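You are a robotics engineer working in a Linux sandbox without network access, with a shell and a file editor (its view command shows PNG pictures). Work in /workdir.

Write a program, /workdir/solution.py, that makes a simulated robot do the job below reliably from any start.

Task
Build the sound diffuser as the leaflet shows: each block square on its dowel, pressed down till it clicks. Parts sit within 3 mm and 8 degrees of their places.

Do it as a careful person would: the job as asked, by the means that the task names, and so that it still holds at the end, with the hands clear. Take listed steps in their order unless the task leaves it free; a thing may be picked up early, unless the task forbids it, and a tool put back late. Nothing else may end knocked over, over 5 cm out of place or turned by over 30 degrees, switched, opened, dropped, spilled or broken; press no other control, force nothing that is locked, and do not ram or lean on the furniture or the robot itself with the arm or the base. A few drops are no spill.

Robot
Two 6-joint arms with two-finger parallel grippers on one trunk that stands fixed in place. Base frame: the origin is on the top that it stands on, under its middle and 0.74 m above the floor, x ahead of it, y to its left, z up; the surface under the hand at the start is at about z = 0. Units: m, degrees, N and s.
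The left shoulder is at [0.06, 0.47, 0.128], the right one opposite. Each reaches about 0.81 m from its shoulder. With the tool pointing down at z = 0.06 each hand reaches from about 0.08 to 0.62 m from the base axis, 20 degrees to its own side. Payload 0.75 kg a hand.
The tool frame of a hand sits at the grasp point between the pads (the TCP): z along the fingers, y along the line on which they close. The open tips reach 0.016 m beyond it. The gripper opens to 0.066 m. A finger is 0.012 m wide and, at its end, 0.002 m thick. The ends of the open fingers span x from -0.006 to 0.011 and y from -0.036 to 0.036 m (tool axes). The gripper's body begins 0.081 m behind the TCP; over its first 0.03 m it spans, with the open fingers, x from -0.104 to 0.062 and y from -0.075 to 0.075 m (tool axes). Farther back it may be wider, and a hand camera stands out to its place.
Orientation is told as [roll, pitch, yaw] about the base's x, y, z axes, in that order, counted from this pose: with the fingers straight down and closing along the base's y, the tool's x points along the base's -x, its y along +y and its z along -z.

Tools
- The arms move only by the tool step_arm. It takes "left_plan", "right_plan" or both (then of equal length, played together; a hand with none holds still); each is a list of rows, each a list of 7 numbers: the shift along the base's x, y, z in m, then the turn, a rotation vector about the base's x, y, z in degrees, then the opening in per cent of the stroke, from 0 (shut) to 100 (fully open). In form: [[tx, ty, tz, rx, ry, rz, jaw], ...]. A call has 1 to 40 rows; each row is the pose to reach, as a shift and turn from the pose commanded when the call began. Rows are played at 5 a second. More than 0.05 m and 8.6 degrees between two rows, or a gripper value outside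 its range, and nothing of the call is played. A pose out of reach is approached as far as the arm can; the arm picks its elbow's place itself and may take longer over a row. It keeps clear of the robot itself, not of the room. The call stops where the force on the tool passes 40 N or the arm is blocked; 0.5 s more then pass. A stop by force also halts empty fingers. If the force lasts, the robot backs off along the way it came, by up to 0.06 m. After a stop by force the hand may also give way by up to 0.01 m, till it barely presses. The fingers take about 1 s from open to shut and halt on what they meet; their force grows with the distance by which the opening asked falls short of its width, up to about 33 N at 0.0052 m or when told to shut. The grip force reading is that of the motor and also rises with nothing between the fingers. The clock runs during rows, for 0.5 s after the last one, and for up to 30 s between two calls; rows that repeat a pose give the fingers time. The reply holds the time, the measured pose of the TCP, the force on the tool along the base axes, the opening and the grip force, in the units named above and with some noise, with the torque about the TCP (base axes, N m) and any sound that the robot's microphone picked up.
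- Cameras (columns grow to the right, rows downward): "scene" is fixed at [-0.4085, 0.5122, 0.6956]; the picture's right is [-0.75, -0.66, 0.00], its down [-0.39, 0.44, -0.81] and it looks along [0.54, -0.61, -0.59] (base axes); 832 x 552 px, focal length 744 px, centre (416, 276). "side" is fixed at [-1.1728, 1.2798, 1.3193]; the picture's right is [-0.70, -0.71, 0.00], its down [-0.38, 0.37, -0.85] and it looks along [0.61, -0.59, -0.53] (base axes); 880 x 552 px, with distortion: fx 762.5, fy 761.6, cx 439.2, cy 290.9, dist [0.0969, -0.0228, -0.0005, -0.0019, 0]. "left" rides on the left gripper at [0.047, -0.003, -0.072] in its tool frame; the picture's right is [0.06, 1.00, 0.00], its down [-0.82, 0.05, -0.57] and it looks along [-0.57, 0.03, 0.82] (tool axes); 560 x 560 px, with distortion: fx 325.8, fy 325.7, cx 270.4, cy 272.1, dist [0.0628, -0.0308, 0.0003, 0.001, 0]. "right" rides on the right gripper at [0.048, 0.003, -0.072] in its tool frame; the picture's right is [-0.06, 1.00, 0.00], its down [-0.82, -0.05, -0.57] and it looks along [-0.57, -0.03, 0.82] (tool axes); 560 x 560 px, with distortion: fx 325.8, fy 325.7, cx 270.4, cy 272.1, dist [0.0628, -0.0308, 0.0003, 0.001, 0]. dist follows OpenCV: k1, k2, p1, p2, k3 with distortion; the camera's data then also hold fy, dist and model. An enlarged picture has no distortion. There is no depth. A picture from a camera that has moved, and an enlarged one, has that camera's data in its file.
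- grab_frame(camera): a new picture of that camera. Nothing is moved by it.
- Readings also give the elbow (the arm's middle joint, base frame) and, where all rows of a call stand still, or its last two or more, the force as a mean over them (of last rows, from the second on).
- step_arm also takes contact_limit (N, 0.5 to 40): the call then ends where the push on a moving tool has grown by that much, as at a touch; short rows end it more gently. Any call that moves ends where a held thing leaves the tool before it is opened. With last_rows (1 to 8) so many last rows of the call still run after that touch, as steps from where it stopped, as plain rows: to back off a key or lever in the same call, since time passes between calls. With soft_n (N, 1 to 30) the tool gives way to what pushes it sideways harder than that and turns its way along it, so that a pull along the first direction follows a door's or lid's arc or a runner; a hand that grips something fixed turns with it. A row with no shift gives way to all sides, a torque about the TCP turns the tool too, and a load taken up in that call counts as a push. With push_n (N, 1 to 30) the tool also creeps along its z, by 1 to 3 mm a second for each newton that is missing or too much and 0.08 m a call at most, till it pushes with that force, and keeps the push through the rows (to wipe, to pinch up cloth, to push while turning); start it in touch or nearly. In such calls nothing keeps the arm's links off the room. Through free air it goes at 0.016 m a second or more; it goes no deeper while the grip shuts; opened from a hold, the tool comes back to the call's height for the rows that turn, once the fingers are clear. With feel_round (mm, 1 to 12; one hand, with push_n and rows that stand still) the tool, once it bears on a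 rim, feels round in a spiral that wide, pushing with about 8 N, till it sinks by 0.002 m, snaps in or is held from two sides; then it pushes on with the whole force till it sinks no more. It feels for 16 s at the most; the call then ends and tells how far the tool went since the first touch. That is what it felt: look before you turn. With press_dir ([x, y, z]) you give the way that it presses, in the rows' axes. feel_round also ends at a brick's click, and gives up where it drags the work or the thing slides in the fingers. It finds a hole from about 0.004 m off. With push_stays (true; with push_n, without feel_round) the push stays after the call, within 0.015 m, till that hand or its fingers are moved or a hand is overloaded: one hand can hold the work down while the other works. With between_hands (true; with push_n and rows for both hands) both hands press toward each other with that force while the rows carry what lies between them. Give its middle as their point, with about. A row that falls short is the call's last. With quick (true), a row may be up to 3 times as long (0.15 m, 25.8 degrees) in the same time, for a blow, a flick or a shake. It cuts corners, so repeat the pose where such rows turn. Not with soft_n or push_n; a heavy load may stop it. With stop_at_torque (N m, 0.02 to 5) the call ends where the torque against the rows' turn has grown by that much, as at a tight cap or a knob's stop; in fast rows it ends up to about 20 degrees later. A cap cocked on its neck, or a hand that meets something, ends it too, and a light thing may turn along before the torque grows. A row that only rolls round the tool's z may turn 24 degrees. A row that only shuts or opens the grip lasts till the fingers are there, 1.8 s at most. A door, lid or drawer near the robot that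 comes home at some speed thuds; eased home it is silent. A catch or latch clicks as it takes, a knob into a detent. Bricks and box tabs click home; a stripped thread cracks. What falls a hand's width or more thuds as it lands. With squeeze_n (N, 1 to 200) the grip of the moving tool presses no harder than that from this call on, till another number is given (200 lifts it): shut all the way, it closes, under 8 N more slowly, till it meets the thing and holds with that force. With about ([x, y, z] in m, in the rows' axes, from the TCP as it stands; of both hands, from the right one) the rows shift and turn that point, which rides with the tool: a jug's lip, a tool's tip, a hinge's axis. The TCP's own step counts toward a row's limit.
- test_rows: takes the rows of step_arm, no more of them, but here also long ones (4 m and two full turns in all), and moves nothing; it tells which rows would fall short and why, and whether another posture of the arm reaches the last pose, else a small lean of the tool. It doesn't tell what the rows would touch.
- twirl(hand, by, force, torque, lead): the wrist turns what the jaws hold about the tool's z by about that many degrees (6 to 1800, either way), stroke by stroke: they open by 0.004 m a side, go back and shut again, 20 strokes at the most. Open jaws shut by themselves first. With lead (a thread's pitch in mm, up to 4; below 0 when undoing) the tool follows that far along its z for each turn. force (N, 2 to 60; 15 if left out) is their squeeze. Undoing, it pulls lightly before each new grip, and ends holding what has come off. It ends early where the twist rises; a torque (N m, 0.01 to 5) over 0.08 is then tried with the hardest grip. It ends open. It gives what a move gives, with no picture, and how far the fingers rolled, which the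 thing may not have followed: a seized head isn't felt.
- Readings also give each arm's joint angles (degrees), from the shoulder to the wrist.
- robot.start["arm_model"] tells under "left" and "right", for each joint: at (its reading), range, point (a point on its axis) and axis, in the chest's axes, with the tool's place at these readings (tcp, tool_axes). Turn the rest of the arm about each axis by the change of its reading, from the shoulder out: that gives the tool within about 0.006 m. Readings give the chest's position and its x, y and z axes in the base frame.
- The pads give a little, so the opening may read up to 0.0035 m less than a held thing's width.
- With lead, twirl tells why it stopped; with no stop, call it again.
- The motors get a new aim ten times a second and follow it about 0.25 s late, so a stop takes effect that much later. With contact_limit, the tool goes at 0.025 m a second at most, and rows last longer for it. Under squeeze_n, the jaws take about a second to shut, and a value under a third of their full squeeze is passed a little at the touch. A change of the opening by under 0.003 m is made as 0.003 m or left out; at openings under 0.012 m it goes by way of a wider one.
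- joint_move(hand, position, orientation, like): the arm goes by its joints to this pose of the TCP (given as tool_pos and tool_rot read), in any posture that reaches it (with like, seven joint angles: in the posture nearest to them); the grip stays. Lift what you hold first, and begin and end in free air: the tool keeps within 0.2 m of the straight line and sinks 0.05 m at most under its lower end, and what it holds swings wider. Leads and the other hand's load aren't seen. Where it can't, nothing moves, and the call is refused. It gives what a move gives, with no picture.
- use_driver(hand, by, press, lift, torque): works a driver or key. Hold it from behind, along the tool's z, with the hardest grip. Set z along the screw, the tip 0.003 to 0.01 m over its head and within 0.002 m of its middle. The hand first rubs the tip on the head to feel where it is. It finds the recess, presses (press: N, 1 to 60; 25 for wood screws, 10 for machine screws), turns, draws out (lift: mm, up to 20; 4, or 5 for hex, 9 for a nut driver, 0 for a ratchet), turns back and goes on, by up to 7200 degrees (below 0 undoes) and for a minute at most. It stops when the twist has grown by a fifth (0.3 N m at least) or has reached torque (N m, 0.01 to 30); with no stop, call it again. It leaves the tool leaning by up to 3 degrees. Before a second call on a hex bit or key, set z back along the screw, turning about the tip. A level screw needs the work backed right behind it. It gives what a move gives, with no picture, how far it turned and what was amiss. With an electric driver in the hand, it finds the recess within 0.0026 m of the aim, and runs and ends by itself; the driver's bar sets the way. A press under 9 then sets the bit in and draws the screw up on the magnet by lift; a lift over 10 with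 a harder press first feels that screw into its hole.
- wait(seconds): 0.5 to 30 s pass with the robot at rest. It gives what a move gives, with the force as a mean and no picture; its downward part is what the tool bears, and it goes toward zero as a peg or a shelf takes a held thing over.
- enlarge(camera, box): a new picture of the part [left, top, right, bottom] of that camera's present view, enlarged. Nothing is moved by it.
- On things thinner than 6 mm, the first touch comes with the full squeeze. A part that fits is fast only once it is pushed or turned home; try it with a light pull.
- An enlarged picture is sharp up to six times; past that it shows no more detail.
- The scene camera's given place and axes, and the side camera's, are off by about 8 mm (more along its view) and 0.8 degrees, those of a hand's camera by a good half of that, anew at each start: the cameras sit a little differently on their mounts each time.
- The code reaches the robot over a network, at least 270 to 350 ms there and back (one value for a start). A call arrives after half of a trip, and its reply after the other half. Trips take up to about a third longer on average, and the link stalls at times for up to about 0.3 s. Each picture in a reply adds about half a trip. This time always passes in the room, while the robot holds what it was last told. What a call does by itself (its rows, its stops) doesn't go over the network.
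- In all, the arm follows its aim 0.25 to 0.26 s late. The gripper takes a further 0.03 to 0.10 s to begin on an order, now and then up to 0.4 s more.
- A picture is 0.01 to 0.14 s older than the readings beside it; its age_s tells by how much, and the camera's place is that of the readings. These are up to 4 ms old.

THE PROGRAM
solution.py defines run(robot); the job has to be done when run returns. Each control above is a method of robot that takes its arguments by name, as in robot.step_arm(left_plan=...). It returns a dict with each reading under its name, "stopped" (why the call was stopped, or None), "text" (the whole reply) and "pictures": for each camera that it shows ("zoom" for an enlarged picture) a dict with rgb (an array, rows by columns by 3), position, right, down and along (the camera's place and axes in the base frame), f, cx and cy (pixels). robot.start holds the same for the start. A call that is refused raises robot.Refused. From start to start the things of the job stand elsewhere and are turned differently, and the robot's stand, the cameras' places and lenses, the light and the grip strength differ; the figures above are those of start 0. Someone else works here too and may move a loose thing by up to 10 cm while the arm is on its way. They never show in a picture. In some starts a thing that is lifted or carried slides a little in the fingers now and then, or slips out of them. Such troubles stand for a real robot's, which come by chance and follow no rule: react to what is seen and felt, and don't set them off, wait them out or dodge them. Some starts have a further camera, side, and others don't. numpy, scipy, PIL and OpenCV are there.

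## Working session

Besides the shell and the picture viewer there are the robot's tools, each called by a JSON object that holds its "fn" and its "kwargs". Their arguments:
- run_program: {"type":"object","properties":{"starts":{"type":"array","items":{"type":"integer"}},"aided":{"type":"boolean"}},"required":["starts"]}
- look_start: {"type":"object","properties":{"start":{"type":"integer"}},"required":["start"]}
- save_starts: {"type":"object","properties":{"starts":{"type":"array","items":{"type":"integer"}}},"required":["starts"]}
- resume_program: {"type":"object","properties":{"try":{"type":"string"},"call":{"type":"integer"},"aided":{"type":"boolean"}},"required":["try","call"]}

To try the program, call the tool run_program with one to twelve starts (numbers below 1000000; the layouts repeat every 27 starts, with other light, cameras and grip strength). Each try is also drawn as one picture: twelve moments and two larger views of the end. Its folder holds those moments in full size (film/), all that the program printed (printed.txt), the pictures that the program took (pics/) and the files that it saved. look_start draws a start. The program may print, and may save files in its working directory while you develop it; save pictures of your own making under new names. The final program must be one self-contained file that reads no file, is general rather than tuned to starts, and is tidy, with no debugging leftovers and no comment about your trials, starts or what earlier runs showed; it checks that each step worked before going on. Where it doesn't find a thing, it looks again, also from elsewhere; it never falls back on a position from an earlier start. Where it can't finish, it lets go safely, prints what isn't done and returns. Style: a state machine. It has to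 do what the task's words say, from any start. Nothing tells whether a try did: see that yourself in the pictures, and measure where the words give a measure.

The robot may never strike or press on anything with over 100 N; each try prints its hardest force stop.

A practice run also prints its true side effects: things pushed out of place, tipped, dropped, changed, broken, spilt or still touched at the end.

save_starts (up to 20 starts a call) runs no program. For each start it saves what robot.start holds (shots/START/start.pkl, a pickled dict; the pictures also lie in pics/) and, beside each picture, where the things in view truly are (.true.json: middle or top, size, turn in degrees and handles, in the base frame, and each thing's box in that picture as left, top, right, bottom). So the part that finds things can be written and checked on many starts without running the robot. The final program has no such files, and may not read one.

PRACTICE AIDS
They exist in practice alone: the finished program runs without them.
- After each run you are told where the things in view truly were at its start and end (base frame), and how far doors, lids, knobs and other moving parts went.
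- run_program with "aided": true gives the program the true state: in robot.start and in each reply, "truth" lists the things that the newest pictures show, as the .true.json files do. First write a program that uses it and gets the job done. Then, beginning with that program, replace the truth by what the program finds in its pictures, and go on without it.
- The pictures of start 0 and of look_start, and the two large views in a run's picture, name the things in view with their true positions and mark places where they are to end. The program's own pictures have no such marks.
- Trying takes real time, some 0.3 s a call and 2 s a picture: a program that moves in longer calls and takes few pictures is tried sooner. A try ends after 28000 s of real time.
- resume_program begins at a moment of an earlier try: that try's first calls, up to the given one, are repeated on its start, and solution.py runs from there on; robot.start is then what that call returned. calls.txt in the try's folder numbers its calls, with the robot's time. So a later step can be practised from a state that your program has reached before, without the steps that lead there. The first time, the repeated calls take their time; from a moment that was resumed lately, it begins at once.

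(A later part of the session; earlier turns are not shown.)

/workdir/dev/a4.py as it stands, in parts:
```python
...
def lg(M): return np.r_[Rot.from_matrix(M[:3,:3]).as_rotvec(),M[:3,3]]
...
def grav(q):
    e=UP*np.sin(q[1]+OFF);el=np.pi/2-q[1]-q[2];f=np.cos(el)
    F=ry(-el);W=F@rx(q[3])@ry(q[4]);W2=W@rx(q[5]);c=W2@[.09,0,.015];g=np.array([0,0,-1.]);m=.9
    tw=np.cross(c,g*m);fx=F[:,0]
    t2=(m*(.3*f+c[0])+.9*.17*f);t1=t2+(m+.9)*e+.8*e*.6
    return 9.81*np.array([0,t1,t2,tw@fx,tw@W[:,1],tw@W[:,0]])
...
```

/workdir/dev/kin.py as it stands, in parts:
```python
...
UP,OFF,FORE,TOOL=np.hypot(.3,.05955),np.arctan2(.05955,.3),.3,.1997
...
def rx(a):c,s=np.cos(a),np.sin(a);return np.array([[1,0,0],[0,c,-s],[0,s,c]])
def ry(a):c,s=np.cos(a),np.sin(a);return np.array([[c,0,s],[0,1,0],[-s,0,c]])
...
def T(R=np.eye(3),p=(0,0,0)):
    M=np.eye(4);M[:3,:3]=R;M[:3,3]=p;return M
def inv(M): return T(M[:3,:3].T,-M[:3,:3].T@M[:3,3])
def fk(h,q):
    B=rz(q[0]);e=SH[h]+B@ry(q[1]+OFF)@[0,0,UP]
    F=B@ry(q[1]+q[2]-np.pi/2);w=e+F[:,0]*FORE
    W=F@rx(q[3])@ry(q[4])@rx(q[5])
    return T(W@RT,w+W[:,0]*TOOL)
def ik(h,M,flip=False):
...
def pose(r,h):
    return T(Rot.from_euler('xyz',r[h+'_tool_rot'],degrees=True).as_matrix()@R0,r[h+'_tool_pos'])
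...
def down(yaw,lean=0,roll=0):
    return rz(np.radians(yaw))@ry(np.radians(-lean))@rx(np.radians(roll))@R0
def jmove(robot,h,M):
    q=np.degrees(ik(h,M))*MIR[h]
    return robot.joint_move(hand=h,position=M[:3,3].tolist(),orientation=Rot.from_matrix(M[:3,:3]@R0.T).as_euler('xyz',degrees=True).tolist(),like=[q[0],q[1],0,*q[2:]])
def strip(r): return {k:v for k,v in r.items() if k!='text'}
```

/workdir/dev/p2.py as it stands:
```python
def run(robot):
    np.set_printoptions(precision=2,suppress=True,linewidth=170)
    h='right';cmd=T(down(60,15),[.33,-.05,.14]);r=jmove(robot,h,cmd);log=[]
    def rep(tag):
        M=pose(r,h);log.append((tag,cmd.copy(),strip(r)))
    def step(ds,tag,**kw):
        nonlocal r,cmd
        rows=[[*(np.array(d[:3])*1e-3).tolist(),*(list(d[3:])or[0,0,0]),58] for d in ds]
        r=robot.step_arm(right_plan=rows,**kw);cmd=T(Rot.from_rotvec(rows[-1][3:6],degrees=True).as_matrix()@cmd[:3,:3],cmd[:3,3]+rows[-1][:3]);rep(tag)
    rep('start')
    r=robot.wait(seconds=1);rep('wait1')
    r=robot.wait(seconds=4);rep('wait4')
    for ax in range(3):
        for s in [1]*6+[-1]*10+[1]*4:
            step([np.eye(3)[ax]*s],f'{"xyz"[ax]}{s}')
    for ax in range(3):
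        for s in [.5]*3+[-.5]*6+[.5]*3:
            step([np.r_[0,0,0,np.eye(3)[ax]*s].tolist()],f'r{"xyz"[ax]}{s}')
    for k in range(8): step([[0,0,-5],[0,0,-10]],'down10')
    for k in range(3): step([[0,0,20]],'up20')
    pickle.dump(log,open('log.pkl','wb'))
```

{"fn": "run_program", "kwargs": {"starts": [0]}}

```text
start 0: the program crashed; ended at 0 s after 1 calls; force stops 0; side effects: none; picture: runs/005_start0/film.png
truly, at the start (base frame, m): dowel board middle [0.336, 0.01, 0.02], turned -90.0 degrees; cream block middle [0.392, 0.184, 0.015], turned 127.0 degrees; cream block middle [0.4, -0.17, 0.015], turned -36.0 degrees; cream block middle [0.121, 0.105, 0.015], turned -60.0 degrees; cream block middle [0.046, -0.321, 0.015], turned -71.0 degrees; yellow block middle [0.451, -0.455, 0.019], turned -12.0 degrees; yellow block middle [0.121, 0.025, 0.019], turned 114.0 degrees; yellow block middle [0.289, -0.156, 0.019], turned -35.0 degrees; yellow block middle [0.217, 0.187, 0.019], turned 126.0 degrees; red block middle [0.123, -0.111, 0.019], turned -164.0 degrees; red block middle [0.498, -0.364, 0.019], turned -50.0 degrees; red block middle [0.356, -0.516, 0.019], turned -156.0 degrees; red block middle [0.221, 0.279, 0.019], turned -41.0 degrees; teal block middle [0.484, -0.003, 0.019], turned -93.0 degrees; teal block middle [0.348, 0.27, 0.019], turned -142.0 degrees; teal block middle [0.258, -0.365, 0.019], turned 51.0 degrees
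truly, at the end (base frame, m): dowel board middle [0.336, 0.01, 0.02], turned -90.0 degrees; cream block middle [0.392, 0.184, 0.015], turned 127.0 degrees; cream block middle [0.4, -0.17, 0.015], turned -36.0 degrees; cream block middle [0.121, 0.105, 0.015], turned -60.0 degrees; cream block middle [0.046, -0.321, 0.015], turned -71.0 degrees; yellow block middle [0.451, -0.455, 0.019], turned -12.0 degrees; yellow block middle [0.121, 0.025, 0.019], turned 114.0 degrees; yellow block middle [0.289, -0.156, 0.019], turned -35.0 degrees; yellow block middle [0.217, 0.187, 0.019], turned 126.0 degrees; red block middle [0.123, -0.111, 0.019], turned -164.0 degrees; red block middle [0.498, -0.364, 0.019], turned -50.0 degrees; red block middle [0.356, -0.516, 0.019], turned -156.0 degrees; red block middle [0.221, 0.279, 0.019], turned -41.0 degrees; teal block middle [0.484, -0.003, 0.019], turned -93.0 degrees; teal block middle [0.348, 0.27, 0.019], turned -142.0 degrees; teal block middle [0.258, -0.365, 0.019], turned 51.0 degrees
Traceback (most recent call last):
  File "solution.py", line 51, in run
    h='right';cmd=T(down(60,15),[.33,-.05,.14]);r=jmove(robot,h,cmd);log=[]
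                                                  ~~~~~^^^^^^^^^^^^^
  File "solution.py", line 47, in jmove
    return robot.joint_move(hand=h,position=M[:3,3].tolist(),orientation=Rot.from_matrix(M[:3,:3]@R0.T).as_euler('xyz',degrees=True).tolist(),like=[q[0],q[1],0,*q[2:]])
           ~~~~~~~~~~~~~~~~^^^^^^^^^^^^^^^^^^^^^^^^^^^^^^^^^^^^^^^^^^^^^^^^^^^^^^^^^^^^^^^^^^^^^^^^^^^^^^^^^^^^^^^^^^^^^^^^^^^^^^^^^^^^^^^^^^^^^^^^^^^^^^^^^^^^^^^^^^^^^
Refused: it found no way there; nothing moved
```

```bash
cd /workdir/dev; sed -i "s/    h='right';cmd=/    jmove(robot,'left',T(down(0),[.28,.4,.2]));h='right';cmd=/" p2.py; cat kin.py p2.py > ../solution.py
```

```text
(no output)
```

{"fn": "run_program", "kwargs": {"starts": [0]}}

```text
start 0: the program ran to its end; ended at 122 s after 111 calls; force stops 0; side effects: none; picture: runs/006_start0/film.png
truly, at the start (base frame, m): dowel board middle [0.336, 0.01, 0.02], turned -90.0 degrees; cream block middle [0.392, 0.184, 0.015], turned 127.0 degrees; cream block middle [0.4, -0.17, 0.015], turned -36.0 degrees; cream block middle [0.121, 0.105, 0.015], turned -60.0 degrees; cream block middle [0.046, -0.321, 0.015], turned -71.0 degrees; yellow block middle [0.451, -0.455, 0.019], turned -12.0 degrees; yellow block middle [0.121, 0.025, 0.019], turned 114.0 degrees; yellow block middle [0.289, -0.156, 0.019], turned -35.0 degrees; yellow block middle [0.217, 0.187, 0.019], turned 126.0 degrees; red block middle [0.123, -0.111, 0.019], turned -164.0 degrees; red block middle [0.498, -0.364, 0.019], turned -50.0 degrees; red block middle [0.356, -0.516, 0.019], turned -156.0 degrees; red block middle [0.221, 0.279, 0.019], turned -41.0 degrees; teal block middle [0.484, -0.003, 0.019], turned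 -93.0 degrees; teal block middle [0.348, 0.27, 0.019], turned -142.0 degrees; teal block middle [0.258, -0.365, 0.019], turned 51.0 degrees
truly, at the end (base frame, m): dowel board middle [0.336, 0.01, 0.02], turned -90.0 degrees; cream block middle [0.392, 0.184, 0.015], turned 127.0 degrees; cream block middle [0.4, -0.17, 0.015], turned -36.0 degrees; cream block middle [0.121, 0.105, 0.015], turned -60.0 degrees; cream block middle [0.046, -0.321, 0.015], turned -71.0 degrees; yellow block middle [0.451, -0.455, 0.019], turned -12.0 degrees; yellow block middle [0.121, 0.025, 0.019], turned 114.0 degrees; yellow block middle [0.289, -0.156, 0.019], turned -35.0 degrees; yellow block middle [0.217, 0.187, 0.019], turned 126.0 degrees; red block middle [0.123, -0.111, 0.019], turned -164.0 degrees; red block middle [0.498, -0.364, 0.019], turned -50.0 degrees; red block middle [0.356, -0.516, 0.019], turned -156.0 degrees; red block middle [0.221, 0.279, 0.019], turned -41.0 degrees; teal block middle [0.484, -0.003, 0.019], turned -93.0 degrees; teal block middle [0.348, 0.27, 0.019], turned -142.0 degrees; teal block middle [0.258, -0.365, 0.019], turned 51.0 degrees
```

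```bash
cd /workdir/dev; cat > a6.py <<'E'
from a4 import *
import glob
log=pickle.load(open(sorted(glob.glob('../runs/*/log.pkl'))[-1],'rb'))
h='right';M0=pose(log[0][2],h)
for i,(tag,cmd,r) in enumerate(log):
    M=pose(r,h)
    if 63<=i<99 and i%2: continue
    print(tag,np.round((M-M0)[:3,3]*1e3,1),np.round((ik(h,M)-ik(h,cmd))*57.3,1),*([np.round(lg(M@inv(M0))[:3]*57.3,1)] if tag[0]=='r' else []))
print(log[5][2]['time_s']-log[4][2]['time_s'])
E
python3 a6.py | tr -s ' '
```

```text
start [0. 0. 0.] [ 0. 0.5 0.8 -0.1 0.4 0.4]
wait1 [0. 0.8 0.1] [-0. 0.4 0.9 0.1 0.1 0.1]
wait4 [0.2 1.1 0.1] [-0. 0.5 0.8 0.1 0.1 0.1]
x1 [0.8 1.8 0.2] [ 0.1 0.4 0.9 0.1 -0.1 0.2]
x1 [0.7 1.9 0.2] [ 0.2 0.3 1.2 0.1 -0.3 0.3]
x1 [ 0.8 1.9 -0.1] [ 0.3 0.2 1.2 0. -0.3 0.3]
x1 [ 1.4 1.8 -0.3] [ 0.3 0.2 1.2 0.1 -0.2 0.3]
x1 [ 2.1 1.5 -0.6] [ 0.3 0.2 1.4 0.1 -0.3 0.3]
x1 [ 2.8 1.6 -0.9] [ 0.4 0.2 1.5 0. -0.3 0.3]
x-1 [ 3. 1.7 -0.8] [ 0.2 0.3 1.2 0.1 -0.2 0.2]
x-1 [ 3.1 1.7 -0.8] [ 0.1 0.4 1. 0.1 -0.2 0.2]
x-1 [ 3.1 1.7 -0.8] [ 0. 0.5 0.9 0.1 -0.1 0.1]
x-1 [ 3.2 1.8 -0.8] [-0.1 0.7 0.7 0.1 -0. -0.1]
x-1 [ 3.3 2. -0.8] [-0.2 0.8 0.6 0.2 -0.1 -0.2]
x-1 [ 3.3 2.1 -0.9] [-0.3 0.9 0.4 0.2 -0.1 -0.3]
x-1 [ 3. 1.5 -1.7] [-0.4 1. 0.4 0.2 -0.1 -0.2]
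x-1 [ 1.8 1.9 -2.4] [-0.3 1. 0.4 0.2 -0.2 -0.1]
x-1 [ 1.6 1.9 -2.5] [-0.4 1.1 0.3 0.2 -0.1 -0.2]
x-1 [ 1.2 1.4 -3.4] [-0.5 1.3 0.3 0.2 -0. -0.3]
x1 [ 1. 1.4 -3.5] [-0.4 1.1 0.5 0.2 -0.1 -0.2]
x1 [ 0.9 1.3 -3.5] [-0.3 1. 0.7 0.1 -0.2 -0.1]
x1 [ 0.9 1.3 -3.5] [-0.2 0.9 0.8 0.1 -0.2 0.1]
x1 [ 0.8 1.3 -3.5] [-0.1 0.8 1. 0.1 -0.3 0.2]
y1 [ 0.8 1.4 -2.9] [-0.1 0.6 1.1 0.1 -0.3 0.1]
y1 [ 1.1 1.5 -2.3] [-0.2 0.5 1.2 0.1 -0.2 0. ]
y1 [ 1.3 2.1 -1.2] [-0.3 0.3 1.4 0.2 -0.3 -0.2]
y1 [ 1.7 3.1 -0.6] [-0.3 0.3 1.3 0.2 -0.2 -0.1]
y1 [ 2.2 3.8 -0.9] [-0.4 0.3 1.3 0.2 -0.3 -0.2]
y1 [ 2.5 5.3 -1.4] [-0.4 0.4 1.2 0.2 -0.3 -0.2]
y-1 [ 2.5 5.6 -1.3] [-0.3 0.6 0.8 0.2 -0.2 -0.1]
y-1 [ 2.4 5.7 -1.3] [-0.2 0.8 0.6 0.1 -0.1 0. ]
y-1 [ 2.3 5.8 -1.1] [-0.1 0.9 0.4 0.1 -0.1 0.1]
y-1 [ 2.3 5.2 -2.1] [-0.1 1. 0.4 0.1 -0.2 0.1]
y-1 [ 1.7 5.1 -2.7] [ 0. 1.2 0.3 0.1 -0.2 0.3]
y-1 [ 1.5 4.5 -3.8] [ 0.1 1.4 0.1 0. -0. 0.4]
y-1 [ 0.8 3.5 -5.7] [ 0.2 1.5 0.3 0. -0.1 0.3]
y-1 [ 0.7 3.4 -5.7] [ 0.2 1.7 0.1 0. -0. 0.3]
y-1 [-0.2 1.6 -7.2] [ 0.3 1.6 0.4 0. -0.1 0.3]
y-1 [-0.1 0.9 -7.2] [ 0.3 1.7 0.3 0.1 -0.1 0.1]
y1 [ 0. 0.7 -7.2] [ 0.2 1.5 0.6 0.1 -0.2 0. ]
y1 [ 0. 0.7 -7.1] [ 0.1 1.4 0.8 0.1 -0.2 -0.1]
y1 [-0.1 0.4 -7. ] [ 0. 1.2 1. 0.1 -0.2 -0.2]
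y1 [ 0.1 1. -5.6] [-0. 1. 1. 0.1 -0.1 -0.2]
z1 [ 0.3 1.1 -4.8] [-0. 1.1 1. 0.2 -0.1 -0.2]
z1 [ 0.4 1.2 -4.6] [-0. 1.1 1.1 0.2 -0.3 -0.2]
z1 [ 0.4 1.2 -4.4] [-0. 1.1 1.2 0.2 -0.4 -0.2]
z1 [ 0.2 1.2 -3.2] [-0. 1.2 1.1 0.1 -0.2 -0.2]
z1 [ 0.6 1.3 -1.9] [-0.1 1.2 1. 0.1 -0.1 -0.2]
z1 [ 0.5 1.7 -0.8] [-0. 1.2 0.9 0.1 -0.1 -0.2]
z-1 [ 0.6 1.8 -0.5] [-0. 1.2 0.8 0.1 -0. -0.2]
z-1 [ 0.9 2.1 -0.5] [-0. 1.1 0.6 0.2 0.1 -0.2]
z-1 [ 1.6 3. -0.1] [-0.1 1.1 0.5 0.2 -0.2 -0.3]
z-1 [ 1.8 3.3 -0.1] [-0.1 1. 0.4 0.2 -0.1 -0.3]
z-1 [ 1.6 3. -1.1] [-0.1 1. 0.5 0.2 -0.1 -0.3]
z-1 [ 1.8 3.3 -1.1] [-0. 0.9 0.4 0.1 -0.1 -0.2]
z-1 [ 1.8 3.2 -1.3] [-0. 0.9 0.3 0.1 0. -0.2]
z-1 [ 1.9 3.4 -1.6] [-0. 0.8 0.2 0.1 0. -0.2]
z-1 [ 1.8 2.9 -2.8] [-0. 0.8 0.3 0.1 0.1 -0.2]
z-1 [ 2.1 3.5 -2.8] [-0. 0.8 0.2 0.1 0. -0.2]
z1 [ 2.1 3.4 -3. ] [-0.1 0.8 0.4 0.1 -0.2 -0.2]
z1 [ 1.8 3. -3.2] [-0. 0.9 0.4 0.1 -0.1 -0.2]
z1 [ 1.5 2.5 -3.3] [-0. 0.9 0.6 0.1 -0.2 -0.2]
z1 [ 1. 2. -3.5] [-0.1 0.9 0.8 0.2 -0.2 -0.3]
rx0.5 [ 0.9 4. -3.5] [ 0.2 1.5 -0.1 -0.2 0.5 0.2] [ 0.8 -0. 0.4]
rx-0.5 [ 0.4 3.2 -5.9] [ 0.2 1.4 0.5 -0.1 -0. 0.1] [ 0.8 -0. 0.5]
rx-0.5 [ 0.6 0.3 -6.3] [-0.1 0.9 1.3 -0. -0.4 -0.3] [-0.1 -0. 0.6]
rx-0.5 [ 1.6 -0.6 -1.4] [-0.3 0.5 1. 0.2 -0. -0.5] [-0.8 -0.1 0.6]
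rx0.5 [ 3.1 1.3 -1.6] [-0.2 1. 0.4 -0.2 0.2 -0.1] [-1. -0.3 0.4]
rx0.5 [ 1.1 4. -3.4] [0.1 1.4 0. 0. 0.3 0.3] [0. 0.1 0.2]
ry0.5 [-0.9 3.2 -3.9] [ 0.3 1. 0.8 -0.1 -0.2 0.2] [0. 0.9 0.5]
ry-0.5 [ 0.3 0.8 -3.5] [-0. 1. 0.5 0. 0.5 -0.3] [-0.3 1.2 0.6]
ry-0.5 [ 4. 2.1 -2.8] [-0.4 1.4 -0. 0.3 0.4 -0.4] [0.1 0.2 0.3]
ry-0.5 [ 4.8 1.7 -5.3] [-0.4 1.7 -0.1 0. 0.4 -0.2] [-0.3 -0.9 0.2]
ry0.5 [ 4.9 1.8 -6.1] [-0.3 1.7 0.1 -0.2 0.1 0.1] [-0.3 -1.1 0. ]
ry0.5 [ 1.2 2.5 -6.3] [ 0. 1.3 0.8 -0. -0.3 0.1] [-0. 0. 0.3]
rz0.5 [-0.1 1.6 -6.3] [ 0.1 1.2 0.8 -0.1 0.1 0.3] [-0.3 0.2 1.2]
rz-0.5 [ 0.1 1.8 -6. ] [ 0.1 1.2 0.8 -0.1 0. -0. ] [-0.3 0.1 1.6]
rz-0.5 [ 1.3 1.4 -5.6] [ 0. 1.2 0.7 -0.3 -0. -0.1] [-0.3 -0.2 0.5]
rz-0.5 [ 1.5 0.8 -5.7] [-0.1 1.2 0.7 -0.1 0.1 -0.5] [-0.4 -0. -0.2]
rz0.5 [ 1.9 1.2 -5.3] [-0.1 1.2 0.6 -0.2 0. 0.1] [-0.3 -0.1 -0.7]
rz0.5 [ 1.5 1.3 -5.1] [ 0. 1.2 0.7 -0.3 0. 0.2] [-0.3 -0.2 0.3]
down10 [ 1.9 2.6 -9.1] [ 0.1 0.8 0.2 -0.3 0.2 0.2]
down10 [ 2.2 3. -15.2] [ 0.1 0.5 -0.1 -0.3 0.5 0.2]
down10 [ 2.2 3.3 -25.7] [ 0.1 0.6 -0.1 -0.3 0.4 0.2]
down10 [ 1.9 2.8 -35.5] [ 0. 0.5 -0. -0.2 0.4 0.1]
down10 [ 1.8 2.4 -45.4] [ 0. 0.4 0.1 -0.2 0.4 0.2]
down10 [ 1.6 2.5 -55. ] [ 0. 0.4 0. -0.2 0.5 0.3]
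down10 [ 2.1 3.1 -65.1] [ 0. 0.6 -0.2 -0.2 0.5 0.3]
down10 [ 1.4 2. -74.7] [ 0. 0.3 0.1 -0.3 0.5 0.4]
up20 [ -1.2 -1.7 -71.9] [ 0.1 1.9 0.8 -0.2 0.2 0.3]
up20 [ -1.6 -2. -52.2] [ 0.1 1.6 1.3 -0.2 -0.1 0.3]
up20 [ -1. -1. -31.6] [ 0. 1.6 1.1 -0.1 0.2 0.1]
1.1000000000000014
```

```bash
cd /workdir/dev
cat > p3.py <<'E'
def run(robot):
    jmove(robot,'left',T(down(0),[.28,.4,.2]));h='right';log=[];rng=np.random.default_rng(0)
    def play(qs):
        nonlocal cmd
        rows=[]
        for q in qs:
            M=fk(h,q);rows.append([*(M-cmd)[:3,3].tolist(),*Rot.from_matrix(M[:3,:3]@cmd[:3,:3].T).as_rotvec(degrees=True).tolist(),58])
        cmd=M;return robot.step_arm(right_plan=rows)
    d=np.radians(1)
    for k,M in enumerate([T(down(60,15),[.33,-.05,.14]),T(down(20,0),[.3,-.3,.12]),T(down(90,30),[.4,0,.17]),T(down(0,0),[.25,-.1,.2])]):
        cmd=M;r=jmove(robot,h,cmd);q0=ik(h,M)
        def rec(tag,q,s=None): log.append((k,tag,q,s,ik(h,pose(r,h)),r['time_s'],r[h+'_wrist_force']))
        for i in range(6):
            s=rng.choice([-1,1],6) if i%2==0 else -s
            q=q0+rng.normal(0,.2*d,6);a=2.2*d*s
            r=play([q-a/2,q-a,q-a,q-a*.6,q-a*.3,q-a*.1,q]);rec('dir',q,s)
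            if i<2:
                r=robot.wait(seconds=.5);rec('w1',q,s);r=robot.wait(seconds=3);rec('w2',q,s)
        w=np.array([.35,.7,.6,.25,.35,.3])*d
        for mode,amps in(('dA',[2.4,-2.2,2,-1.8,1.6,-1.4,1.2,-1,.8,0]),('dB',[1.8,1.8,-1.6,-1.6,1.4,1.4,-1.2,-1.2,1,1,-.8,-.8,.6,.6,0])):
            for i in range(5):
                q=q0+rng.normal(0,.3*d,6)
                r=play([q+a*w*[1,1,-1,1,1,1] for a in amps]);rec(mode,q)
    pickle.dump(log,open('log.pkl','wb'))
E
cat kin.py p3.py > ../solution.py
cat > a7.py <<'E'
from a4 import *
import glob
for f in sorted(glob.glob('../runs/*/log.pkl'))[-2:]:
  log=pickle.load(open(f,'rb'));print(f)
  for k in range(4):
    L=[l for l in log if l[0]==k]
    o=np.array([(l[4]-l[2])*57.3 for l in L if l[1]=='dir']);s=np.array([l[3] for l in L if l[1]=='dir'])
    w=-(o*s).mean(0);c=o.mean(0);print(k,'tau',grav(L[0][2])[1:5],'c',c,'w',w,'sd',(o-c+w*s).std(0))
    for t in('w1','w2'): print('   ',t,-np.mean([((l[4]-l[2])*57.3-c)*l[3] for l in L if l[1]==t],0),end='')
    print()
    for t in('dA','dB'):
        o=np.array([(l[4]-l[2])*57.3 for l in L if l[1]==t]);p=np.array([(fk('right',l[4])-fk('right',l[2]))[:3,3]*1e3 for l in L if l[1]==t]);print('   ',t,o.mean(0),o.std(0),p.std(0))
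E
```

```text
(no output)
```

{"fn": "run_program", "kwargs": {"starts": [0,5]}}

```text
start 0: the program ran to its end; ended at 238 s after 85 calls; force stops 0; side effects: none; picture: runs/007_start0/film.png
truly, at the start (base frame, m): dowel board middle [0.336, 0.01, 0.02], turned -90.0 degrees; cream block middle [0.392, 0.184, 0.015], turned 127.0 degrees; cream block middle [0.4, -0.17, 0.015], turned -36.0 degrees; cream block middle [0.121, 0.105, 0.015], turned -60.0 degrees; cream block middle [0.046, -0.321, 0.015], turned -71.0 degrees; yellow block middle [0.451, -0.455, 0.019], turned -12.0 degrees; yellow block middle [0.121, 0.025, 0.019], turned 114.0 degrees; yellow block middle [0.289, -0.156, 0.019], turned -35.0 degrees; yellow block middle [0.217, 0.187, 0.019], turned 126.0 degrees; red block middle [0.123, -0.111, 0.019], turned -164.0 degrees; red block middle [0.498, -0.364, 0.019], turned -50.0 degrees; red block middle [0.356, -0.516, 0.019], turned -156.0 degrees; red block middle [0.221, 0.279, 0.019], turned -41.0 degrees; teal block middle [0.484, -0.003, 0.019], turned -93.0 degrees; teal block middle [0.348, 0.27, 0.019], turned -142.0 degrees; teal block middle [0.258, -0.365, 0.019], turned 51.0 degrees
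truly, at the end (base frame, m): dowel board middle [0.336, 0.01, 0.02], turned -90.0 degrees; cream block middle [0.392, 0.184, 0.015], turned 127.0 degrees; cream block middle [0.4, -0.17, 0.015], turned -36.0 degrees; cream block middle [0.121, 0.105, 0.015], turned -60.0 degrees; cream block middle [0.046, -0.321, 0.015], turned -71.0 degrees; yellow block middle [0.451, -0.455, 0.019], turned -12.0 degrees; yellow block middle [0.121, 0.025, 0.019], turned 114.0 degrees; yellow block middle [0.289, -0.156, 0.019], turned -35.0 degrees; yellow block middle [0.217, 0.187, 0.019], turned 126.0 degrees; red block middle [0.123, -0.111, 0.019], turned -164.0 degrees; red block middle [0.498, -0.364, 0.019], turned -50.0 degrees; red block middle [0.356, -0.516, 0.019], turned -156.0 degrees; red block middle [0.221, 0.279, 0.019], turned -41.0 degrees; teal block middle [0.484, -0.003, 0.019], turned -93.0 degrees; teal block middle [0.348, 0.27, 0.019], turned -142.0 degrees; teal block middle [0.258, -0.365, 0.019], turned 51.0 degrees

start 5: the program ran to its end; ended at 247 s after 85 calls; force stops 0; side effects: none; picture: runs/007_start5/film.png
truly, at the start (base frame, m): dowel board middle [0.336, 0.06, 0.02], turned -90.0 degrees; cream block middle [0.103, 0.279, 0.015], turned 73.0 degrees; cream block middle [0.264, -0.225, 0.015], turned -53.0 degrees; cream block middle [0.381, 0.288, 0.015], turned 105.0 degrees; cream block middle [0.156, 0.004, 0.015], turned -127.0 degrees; yellow block middle [0.068, -0.14, 0.019], turned 125.0 degrees; yellow block middle [0.451, 0.245, 0.019], turned -21.0 degrees; yellow block middle [0.153, -0.151, 0.019], turned 83.0 degrees; yellow block middle [0.227, 0.26, 0.019], turned -15.0 degrees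; red block middle [0.321, -0.11, 0.019], turned 51.0 degrees; red block middle [0.342, -0.434, 0.019], turned 4.0 degrees; red block middle [0.457, -0.363, 0.019], turned 36.0 degrees; red block middle [0.164, 0.111, 0.019], turned 3.0 degrees; teal block middle [0.116, -0.245, 0.019], turned 117.0 degrees; teal block middle [0.502, 0.41, 0.019], turned -154.0 degrees; teal block middle [0.431, -0.248, 0.019], turned -32.0 degrees
truly, at the end (base frame, m): dowel board middle [0.336, 0.06, 0.02], turned -90.0 degrees; cream block middle [0.103, 0.279, 0.015], turned 73.0 degrees; cream block middle [0.264, -0.225, 0.015], turned -53.0 degrees; cream block middle [0.381, 0.288, 0.015], turned 105.0 degrees; cream block middle [0.156, 0.004, 0.015], turned -127.0 degrees; yellow block middle [0.068, -0.14, 0.019], turned 125.0 degrees; yellow block middle [0.451, 0.245, 0.019], turned -21.0 degrees; yellow block middle [0.153, -0.151, 0.019], turned 83.0 degrees; yellow block middle [0.227, 0.26, 0.019], turned -15.0 degrees; red block middle [0.321, -0.11, 0.019], turned 51.0 degrees; red block middle [0.342, -0.434, 0.019], turned 4.0 degrees; red block middle [0.457, -0.363, 0.019], turned 36.0 degrees; red block middle [0.164, 0.111, 0.019], turned 3.0 degrees; teal block middle [0.116, -0.245, 0.019], turned 117.0 degrees; teal block middle [0.502, 0.41, 0.019], turned -154.0 degrees; teal block middle [0.431, -0.248, 0.019], turned -32.0 degrees
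```

```bash
cd /workdir/dev; python3 a7.py | tr -s ' '
```

```text
../runs/007_start0/log.pkl
0 tau [ 7.82 4.4 -0.02 0.33] c [-0.01 1.15 0.51 0.01 0.17 -0.02] w [ 0.33 0.72 0.39 0.16 -0.02 0.28] sd [0.08 0.18 0.28 0.08 0.17 0.12]
 w1 [ 0.39 0.8 0.28 0.21 -0.05 0.28] w2 [ 0.34 0.75 0.12 0.19 -0.11 0.34]
 dA [ 0.05 1.13 0.61 -0.05 0.21 0.02] [0.03 0.18 0.23 0.12 0.16 0.13] [0.68 0.59 0.66]
 dB [-0.02 0.99 0.73 0.03 0.08 -0.07] [0.05 0.15 0.24 0.15 0.15 0.16] [0.29 0.84 1.09]
1 tau [4.35 3.97 0.03 0.13] c [ 0.03 0.6 0.53 -0.09 0. -0. ] w [0.36 0.46 0.49 0.17 0.15 0.35] sd [0.09 0.1 0.07 0.11 0.1 0.15]
 w1 [0.27 0.44 0.42 0.12 0.06 0.34] w2 [0.3 0.39 0.29 0.04 0.12 0.24]
 dA [ 0.11 0.63 0.55 -0.05 0.07 -0.02] [0.12 0.13 0.11 0.1 0.12 0.11] [0.75 0.52 0.25]
 dB [ 0.03 0.65 0.52 -0.05 0.06 0.01] [0.11 0.07 0.07 0.07 0.13 0.18] [0.6 0.44 0.51]
2 tau [ 9.06 4.52 -0.35 0.34] c [-0.06 1.31 0.58 -0.2 0.17 0.07] w [0.4 0.78 0.42 0.11 0.06 0.18] sd [0.05 0.15 0.28 0.13 0.21 0.15]
 w1 [ 0.32 0.55 0.1 0.09 -0.08 0.1 ] w2 [ 0.29 0.52 0.07 0.12 -0.03 0.09]
 dA [ 0.05 1.41 0.48 -0.16 0.28 -0.05] [0.07 0.1 0.11 0.07 0.27 0.06] [0.39 0.91 1.31]
 dB [ 0.01 1.24 0.66 -0.22 0.05 0.02] [0.05 0.19 0.36 0.1 0.16 0.18] [0.83 0.9 1.4 ]
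3 tau [6.82 4.21 0.12 0.06] c [ 0. 0.87 0.65 -0.03 -0.06 -0.08] w [ 0.33 0.66 0.37 0.17 -0.01 0.41] sd [0.09 0.11 0.15 0.06 0.12 0.14]
 w1 [ 0.31 0.75 0.13 0.07 -0.06 0.25] w2 [ 0.27 0.69 0.03 0.05 -0.06 0.26]
 dA [ 0.09 1.02 0.5 -0.02 0.13 -0.01] [0.05 0.09 0.16 0.06 0.12 0.1 ] [0.3 0.43 0.21]
 dB [-0.02 0.92 0.58 -0.05 0.16 -0.05] [0.07 0.09 0.16 0.07 0.19 0.13] [0.32 0.76 0.52]
../runs/007_start5/log.pkl
0 tau [ 7.82 4.4 -0.02 0.33] c [ 0.02 1.15 0.64 -0.01 0.05 -0.04] w [0.34 0.74 0.29 0.08 0.13 0.22] sd [0.06 0.11 0.15 0.04 0.17 0.07]
 w1 [ 0.33 0.57 0.31 0.05 -0.11 0.13] w2 [ 0.28 0.54 0.13 0.04 -0.21 0.12]
 dA [ 0.06 1.25 0.69 0.01 0.17 -0.02] [0.07 0.08 0.06 0.09 0.16 0.08] [0.33 0.74 0.69]
 dB [0.05 1.07 0.66 0.01 0.03 0.04] [0.06 0.07 0.12 0.15 0.12 0.17] [0.76 0.59 1.02]
1 tau [4.35 3.97 0.03 0.13] c [ 0.08 0.66 0.51 -0.06 0. 0.15] w [0.23 0.51 0.36 0.18 0.06 0.33] sd [0.09 0.09 0.12 0.06 0.16 0.06]
 w1 [0.13 0.46 0.36 0.19 0.03 0.41] w2 [0.11 0.38 0.26 0.18 0.04 0.38]
 dA [ 0.07 0.71 0.55 0.04 -0.02 0.05] [0.06 0.1 0.18 0.11 0.16 0.16] [0.54 0.4 0.69]
 dB [0.06 0.64 0.51 0.03 0.12 0.11] [0.04 0.14 0.06 0.05 0.08 0.04] [0.38 0.25 0.61]
2 tau [ 9.06 4.52 -0.35 0.34] c [-0. 1.38 0.48 -0.12 0.22 -0.02] w [0.33 0.77 0.4 0.22 0.09 0.33] sd [0.05 0.2 0.36 0.15 0.3 0.12]
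 w1 [0.37 0.92 0.75 0.31 0.37 0.43] w2 [0.36 0.8 0.6 0.32 0.26 0.37]
 dA [ 0.04 1.37 0.58 -0.15 0.21 -0.01] [0.04 0.1 0.14 0.09 0.2 0.05] [0.54 0.23 1.29]
 dB [-0.03 1.35 0.31 -0.12 0.35 0.06] [0.03 0.16 0.21 0.09 0.1 0.17] [0.79 0.49 1.34]
3 tau [6.82 4.21 0.12 0.06] c [-0.02 1.03 0.52 0.04 0. -0.01] w [0.34 0.64 0.4 0.13 0.08 0.22] sd [0.05 0.17 0.24 0.11 0.12 0.1 ]
 w1 [0.38 0.5 0.44 0.24 0.1 0.33] w2 [0.33 0.48 0.29 0.18 0.06 0.33]
 dA [ 0.02 1.1 0.53 0.09 0.08 -0.03] [0.06 0.14 0.09 0.08 0.11 0.11] [0.64 0.75 0.6 ]
 dB [-0.02 0.95 0.52 0.02 0.09 -0.02] [0.1 0.1 0.11 0.05 0.16 0.15] [0.78 0.58 0.64]
```

```bash
cd /workdir/dev
cat > arm0.py <<'E'
SOFT=np.radians([.147,.147,.127,.45,.45,.45])
def grav(q):
    e=UP*np.sin(q[1]+OFF);el=np.pi/2-q[1]-q[2];f=np.cos(el)
    F=ry(-el);W=F@rx(q[3])@ry(q[4]);W2=W@rx(q[5]);c=W2@[.09,0,.015];m=.9
    tw=np.cross(c,[0,0,-m]);t2=(m*(.3*f+c[0])+.9*.17*f);t1=t2+(m+.9)*e+.8*e*.6
    return 9.81*np.array([0,t1,t2,tw@F[:,0],tw@W[:,1],tw@W[:,0]])
def band(q): return np.radians([.33,.2+.066*abs(grav(q)[1]),.42,.16,.16,.3])
def jac(h,q):
    M=fk(h,q);return np.array([(fk(h,q+e*1e-5)-M)[:3,3]/1e-5 for e in np.eye(6)]).T
class Arm:
    def __init__(s,robot,h,off):
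        s.robot,s.h,s.off,s.jaw=robot,h,np.radians(off),100;s.bias=np.zeros(6)
    def got(s,r): s.r=r;s.q=ik(s.h,pose(r,s.h))+s.off;s.M=fk(s.h,s.q);return r
    def jump(s,M):
        q=ik(s.h,M);s.cmd=fk(s.h,q-s.off-SOFT*grav(q));s.got(jmove(s.robot,s.h,s.cmd))
    def play(s,qs,**kw):
        rows=[]
        for q in qs:
            M=fk(s.h,q-s.off-SOFT*grav(q)+s.bias);rows.append([*(M-s.cmd)[:3,3].tolist(),*Rot.from_matrix(M[:3,:3]@s.cmd[:3,:3].T).as_rotvec(degrees=True).tolist(),s.jaw])
        s.cmd=M;return s.got(s.robot.step_arm(**{s.h+'_plan':rows},**kw))
    def line(s,M,step=.02,force=None,**kw):
        d=(M-s.M)[:3,3];w=Rot.from_matrix(M[:3,:3]@s.M[:3,:3].T).as_rotvec()
        n=int(max(1,np.ceil(np.linalg.norm(d)/step),np.ceil(np.linalg.norm(w)/.09)))
        qs=[];last=s.q.copy();sg=np.zeros(6)
        for k in range(1,n+1):
            q=ik(s.h,T(Rot.from_rotvec(w*k/n).as_matrix()@s.M[:3,:3],s.M[:3,3]+d*k/n))
            mv=abs(q-last)>np.radians(.05);sg[mv]=np.sign(q-last)[mv];last[mv]=q[mv];qs.append(q+band(q)*sg)
        if force is not None: qs+=[qs[-1]+SOFT*(jac(s.h,q).T@force)*x for x in(.5,1,1)]
        else: qs+=[qs[-1],q]
        return s.play(qs,**kw)
    def settle(s,M,tol=.0005,n=6):
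        for i in range(n):
            e=np.linalg.norm((M-s.M)[:3,3])
            if e<tol: break
            s.line(M)
        return i,np.round((s.M-M)[:3,3]*1e3,1)
    def grip(s,jaw,**kw):
        s.jaw=jaw;return s.got(s.robot.step_arm(**{s.h+'_plan':[[0,0,0,0,0,0,jaw]]*2},**kw))
E
cat > p4.py <<'E'
def run(robot):
    np.set_printoptions(precision=1,suppress=True,linewidth=170)
    jmove(robot,'left',T(down(0),[.28,.4,.2]));A=Arm(robot,'right',[-0.8,-0.08,0.56,1.41,0.1,-2.11]);log=[]
    def pic(tag): log.append((tag,A.M,strip(A.r),robot.grab_frame(camera='right')['pictures']['right']))
    def extra(r): return [l for l in r['text'].split('\n') if not l.startswith(('left','right_','chest','time','right joints'))]
    A.jump(T(down(54),[.4,-.17,.1]));pic('pre')
    G=T(down(54),[.4,-.17,.032]);A.line(G);print(A.settle(G));pic('at')
    r=A.grip(0);print(r['right_finger_gap'],r['right_grasp_force'],extra(r));z0=A.M[2,3]
    A.line(T(down(54),[.4,-.17,.09]));pic('held')
    def P(dx,z): return T(down(90),[.257+dx*1e-3,-.07,z0+.022+z*1e-3])
    A.line(P(0,40))
    for dx in(6,4,3,2,1,0):
        A.line(P(dx,28));A.line(P(dx,18),.005);s=A.settle(P(dx,18));pic(f'h{dx}');o=[]
        for z in(14,10,6,2):
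            r=A.line(P(dx,z),.002);o.append((A.M-P(0,0))[:3,3]*1e3)
            if extra(r): print(extra(r))
        print(dx,s,*o,r['right_wrist_force'])
    for F in(4,8,12,16,20,25):
        r=A.line(P(0,0),.002,force=np.array([0,0,-F]));print(F,(A.M-P(0,0))[:3,3]*1e3,r['right_wrist_force'],r['stopped'],extra(r))
    pic('in');A.line(A.M);A.grip(85);A.line(P(0,60));pic('out')
    pickle.dump(log,open('log.pkl','wb'))
E
cat kin.py arm0.py p4.py > ../solution.py
```

```text
(no output)
```

{"fn": "run_program", "kwargs": {"starts": [0]}}

```text
start 0: the program ran to its end; ended at 164 s after 97 calls; force stops 0; side effects: none; picture: runs/008_start0/film.png
truly, at the start (base frame, m): dowel board middle [0.336, 0.01, 0.02], turned -90.0 degrees; cream block middle [0.392, 0.184, 0.015], turned 127.0 degrees; cream block middle [0.4, -0.17, 0.015], turned -36.0 degrees; cream block middle [0.121, 0.105, 0.015], turned -60.0 degrees; cream block middle [0.046, -0.321, 0.015], turned -71.0 degrees; yellow block middle [0.451, -0.455, 0.019], turned -12.0 degrees; yellow block middle [0.121, 0.025, 0.019], turned 114.0 degrees; yellow block middle [0.289, -0.156, 0.019], turned -35.0 degrees; yellow block middle [0.217, 0.187, 0.019], turned 126.0 degrees; red block middle [0.123, -0.111, 0.019], turned -164.0 degrees; red block middle [0.498, -0.364, 0.019], turned -50.0 degrees; red block middle [0.356, -0.516, 0.019], turned -156.0 degrees; red block middle [0.221, 0.279, 0.019], turned -41.0 degrees; teal block middle [0.484, -0.003, 0.019], turned -93.0 degrees; teal block middle [0.348, 0.27, 0.019], turned -142.0 degrees; teal block middle [0.258, -0.365, 0.019], turned 51.0 degrees
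truly, at the end (base frame, m): dowel board middle [0.336, 0.01, 0.02], turned -90.0 degrees; cream block middle [0.392, 0.184, 0.015], turned 127.0 degrees; cream block middle [0.257, -0.081, 0.05], turned 0.0 degrees; cream block middle [0.121, 0.105, 0.015], turned -60.0 degrees; cream block middle [0.046, -0.321, 0.015], turned -71.0 degrees; yellow block middle [0.451, -0.455, 0.019], turned -12.0 degrees; yellow block middle [0.121, 0.025, 0.019], turned 114.0 degrees; yellow block middle [0.289, -0.156, 0.019], turned -35.0 degrees; yellow block middle [0.217, 0.187, 0.019], turned 126.0 degrees; red block middle [0.123, -0.111, 0.019], turned -164.0 degrees; red block middle [0.498, -0.364, 0.019], turned -50.0 degrees; red block middle [0.356, -0.516, 0.019], turned -156.0 degrees; red block middle [0.221, 0.279, 0.019], turned -41.0 degrees; teal block middle [0.484, -0.003, 0.019], turned -93.0 degrees; teal block middle [0.348, 0.27, 0.019], turned -142.0 degrees; teal block middle [0.258, -0.365, 0.019], turned 51.0 degrees
(5, array([-0.6, -0.3,  0.6]))
0.0367 32.7 []
6 (5, array([-0.1, -1. , -0.5])) [ 6.7 -0.2 17.4] [ 6.8 -0.1 17.4] [ 7.   0.7 17.1] [ 7.4  2.1 16.3] [-2.1, -3.2, 10.5]
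4 (4, array([0.3, 0.1, 0.4])) [ 4.   0.  16.7] [ 4.1  0.3 16.7] [ 4.7  1.7 16.5] [ 4.6  1.7 16.4] [-2.8, -6.0, 12.3]
3 (5, array([ 0.4,  0. , -0.4])) [ 3.5  0.6 16.7] [ 3.7  0.9 16.6] [ 3.7  1.  16.6] [ 3.6  1.3 16.5] [-2.0, -3.2, 13.2]
2 (4, array([ 0.1,  0. , -0.4])) [ 1.8 -0.5 16.7] [ 1.9 -0.1 16.6] [ 2.9  1.5 16.6] [ 3.   2.  16.4] [-1.9, -3.3, 11.4]
1 (3, array([-0.2, -0.2,  0.3])) [ 0.8  0.1 16.6] [ 0.9  0.3 16.5] [ 1.   0.4 16.4] [ 1.4  1.6 16.4] [-1.6, -2.7, 12.7]
0 (5, array([-0.9, -1.5, -0.7])) [-0.   0.  16.5] [ 0.1  0.2 16.5] [ 0.2  0.5 16.4] [ 0.3  0.5 16.5] [-1.9, -3.9, 11.2]
4 [ 0.   1.6 15.3] [-2.6, -6.1, 21.1] None []
8 [ 0.1  1.6 14.5] [-1.8, -4.3, 21.7] None []
12 [ 0.2  1.8 13.4] [-2.4, -4.9, 23.2] None []
16 [ 0.3  1.7 13.2] [-1.9, -2.7, 24.8] None []
20 [ 0.4  1.8 13. ] [-2.7, -6.2, 26.9] None []
25 [ 0.3  1.6 12.6] [-3.1, -4.7, 28.4] None []
```

```bash
cd /workdir/dev; cat > show.py <<'E'
import sys,pickle,glob,cv2,numpy as np
log=pickle.load(open(sorted(glob.glob('../runs/*/log.pkl'))[-1],'rb'))
ims=[]
for l in log:
    if l[0] in sys.argv[1:]:
        im=l[-1]['rgb'][...,::-1].copy();cv2.putText(im,l[0],(5,550),0,.8,(255,255,255),2);ims.append(im)
while len(ims)%3: ims.append(ims[0]*0)
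cv2.imwrite('../m.png',np.vstack([np.hstack(ims[i:i+3]) for i in range(0,len(ims),3)]))
E
python3 show.py pre at held h6 h0 in
```

```text
(no output)
```

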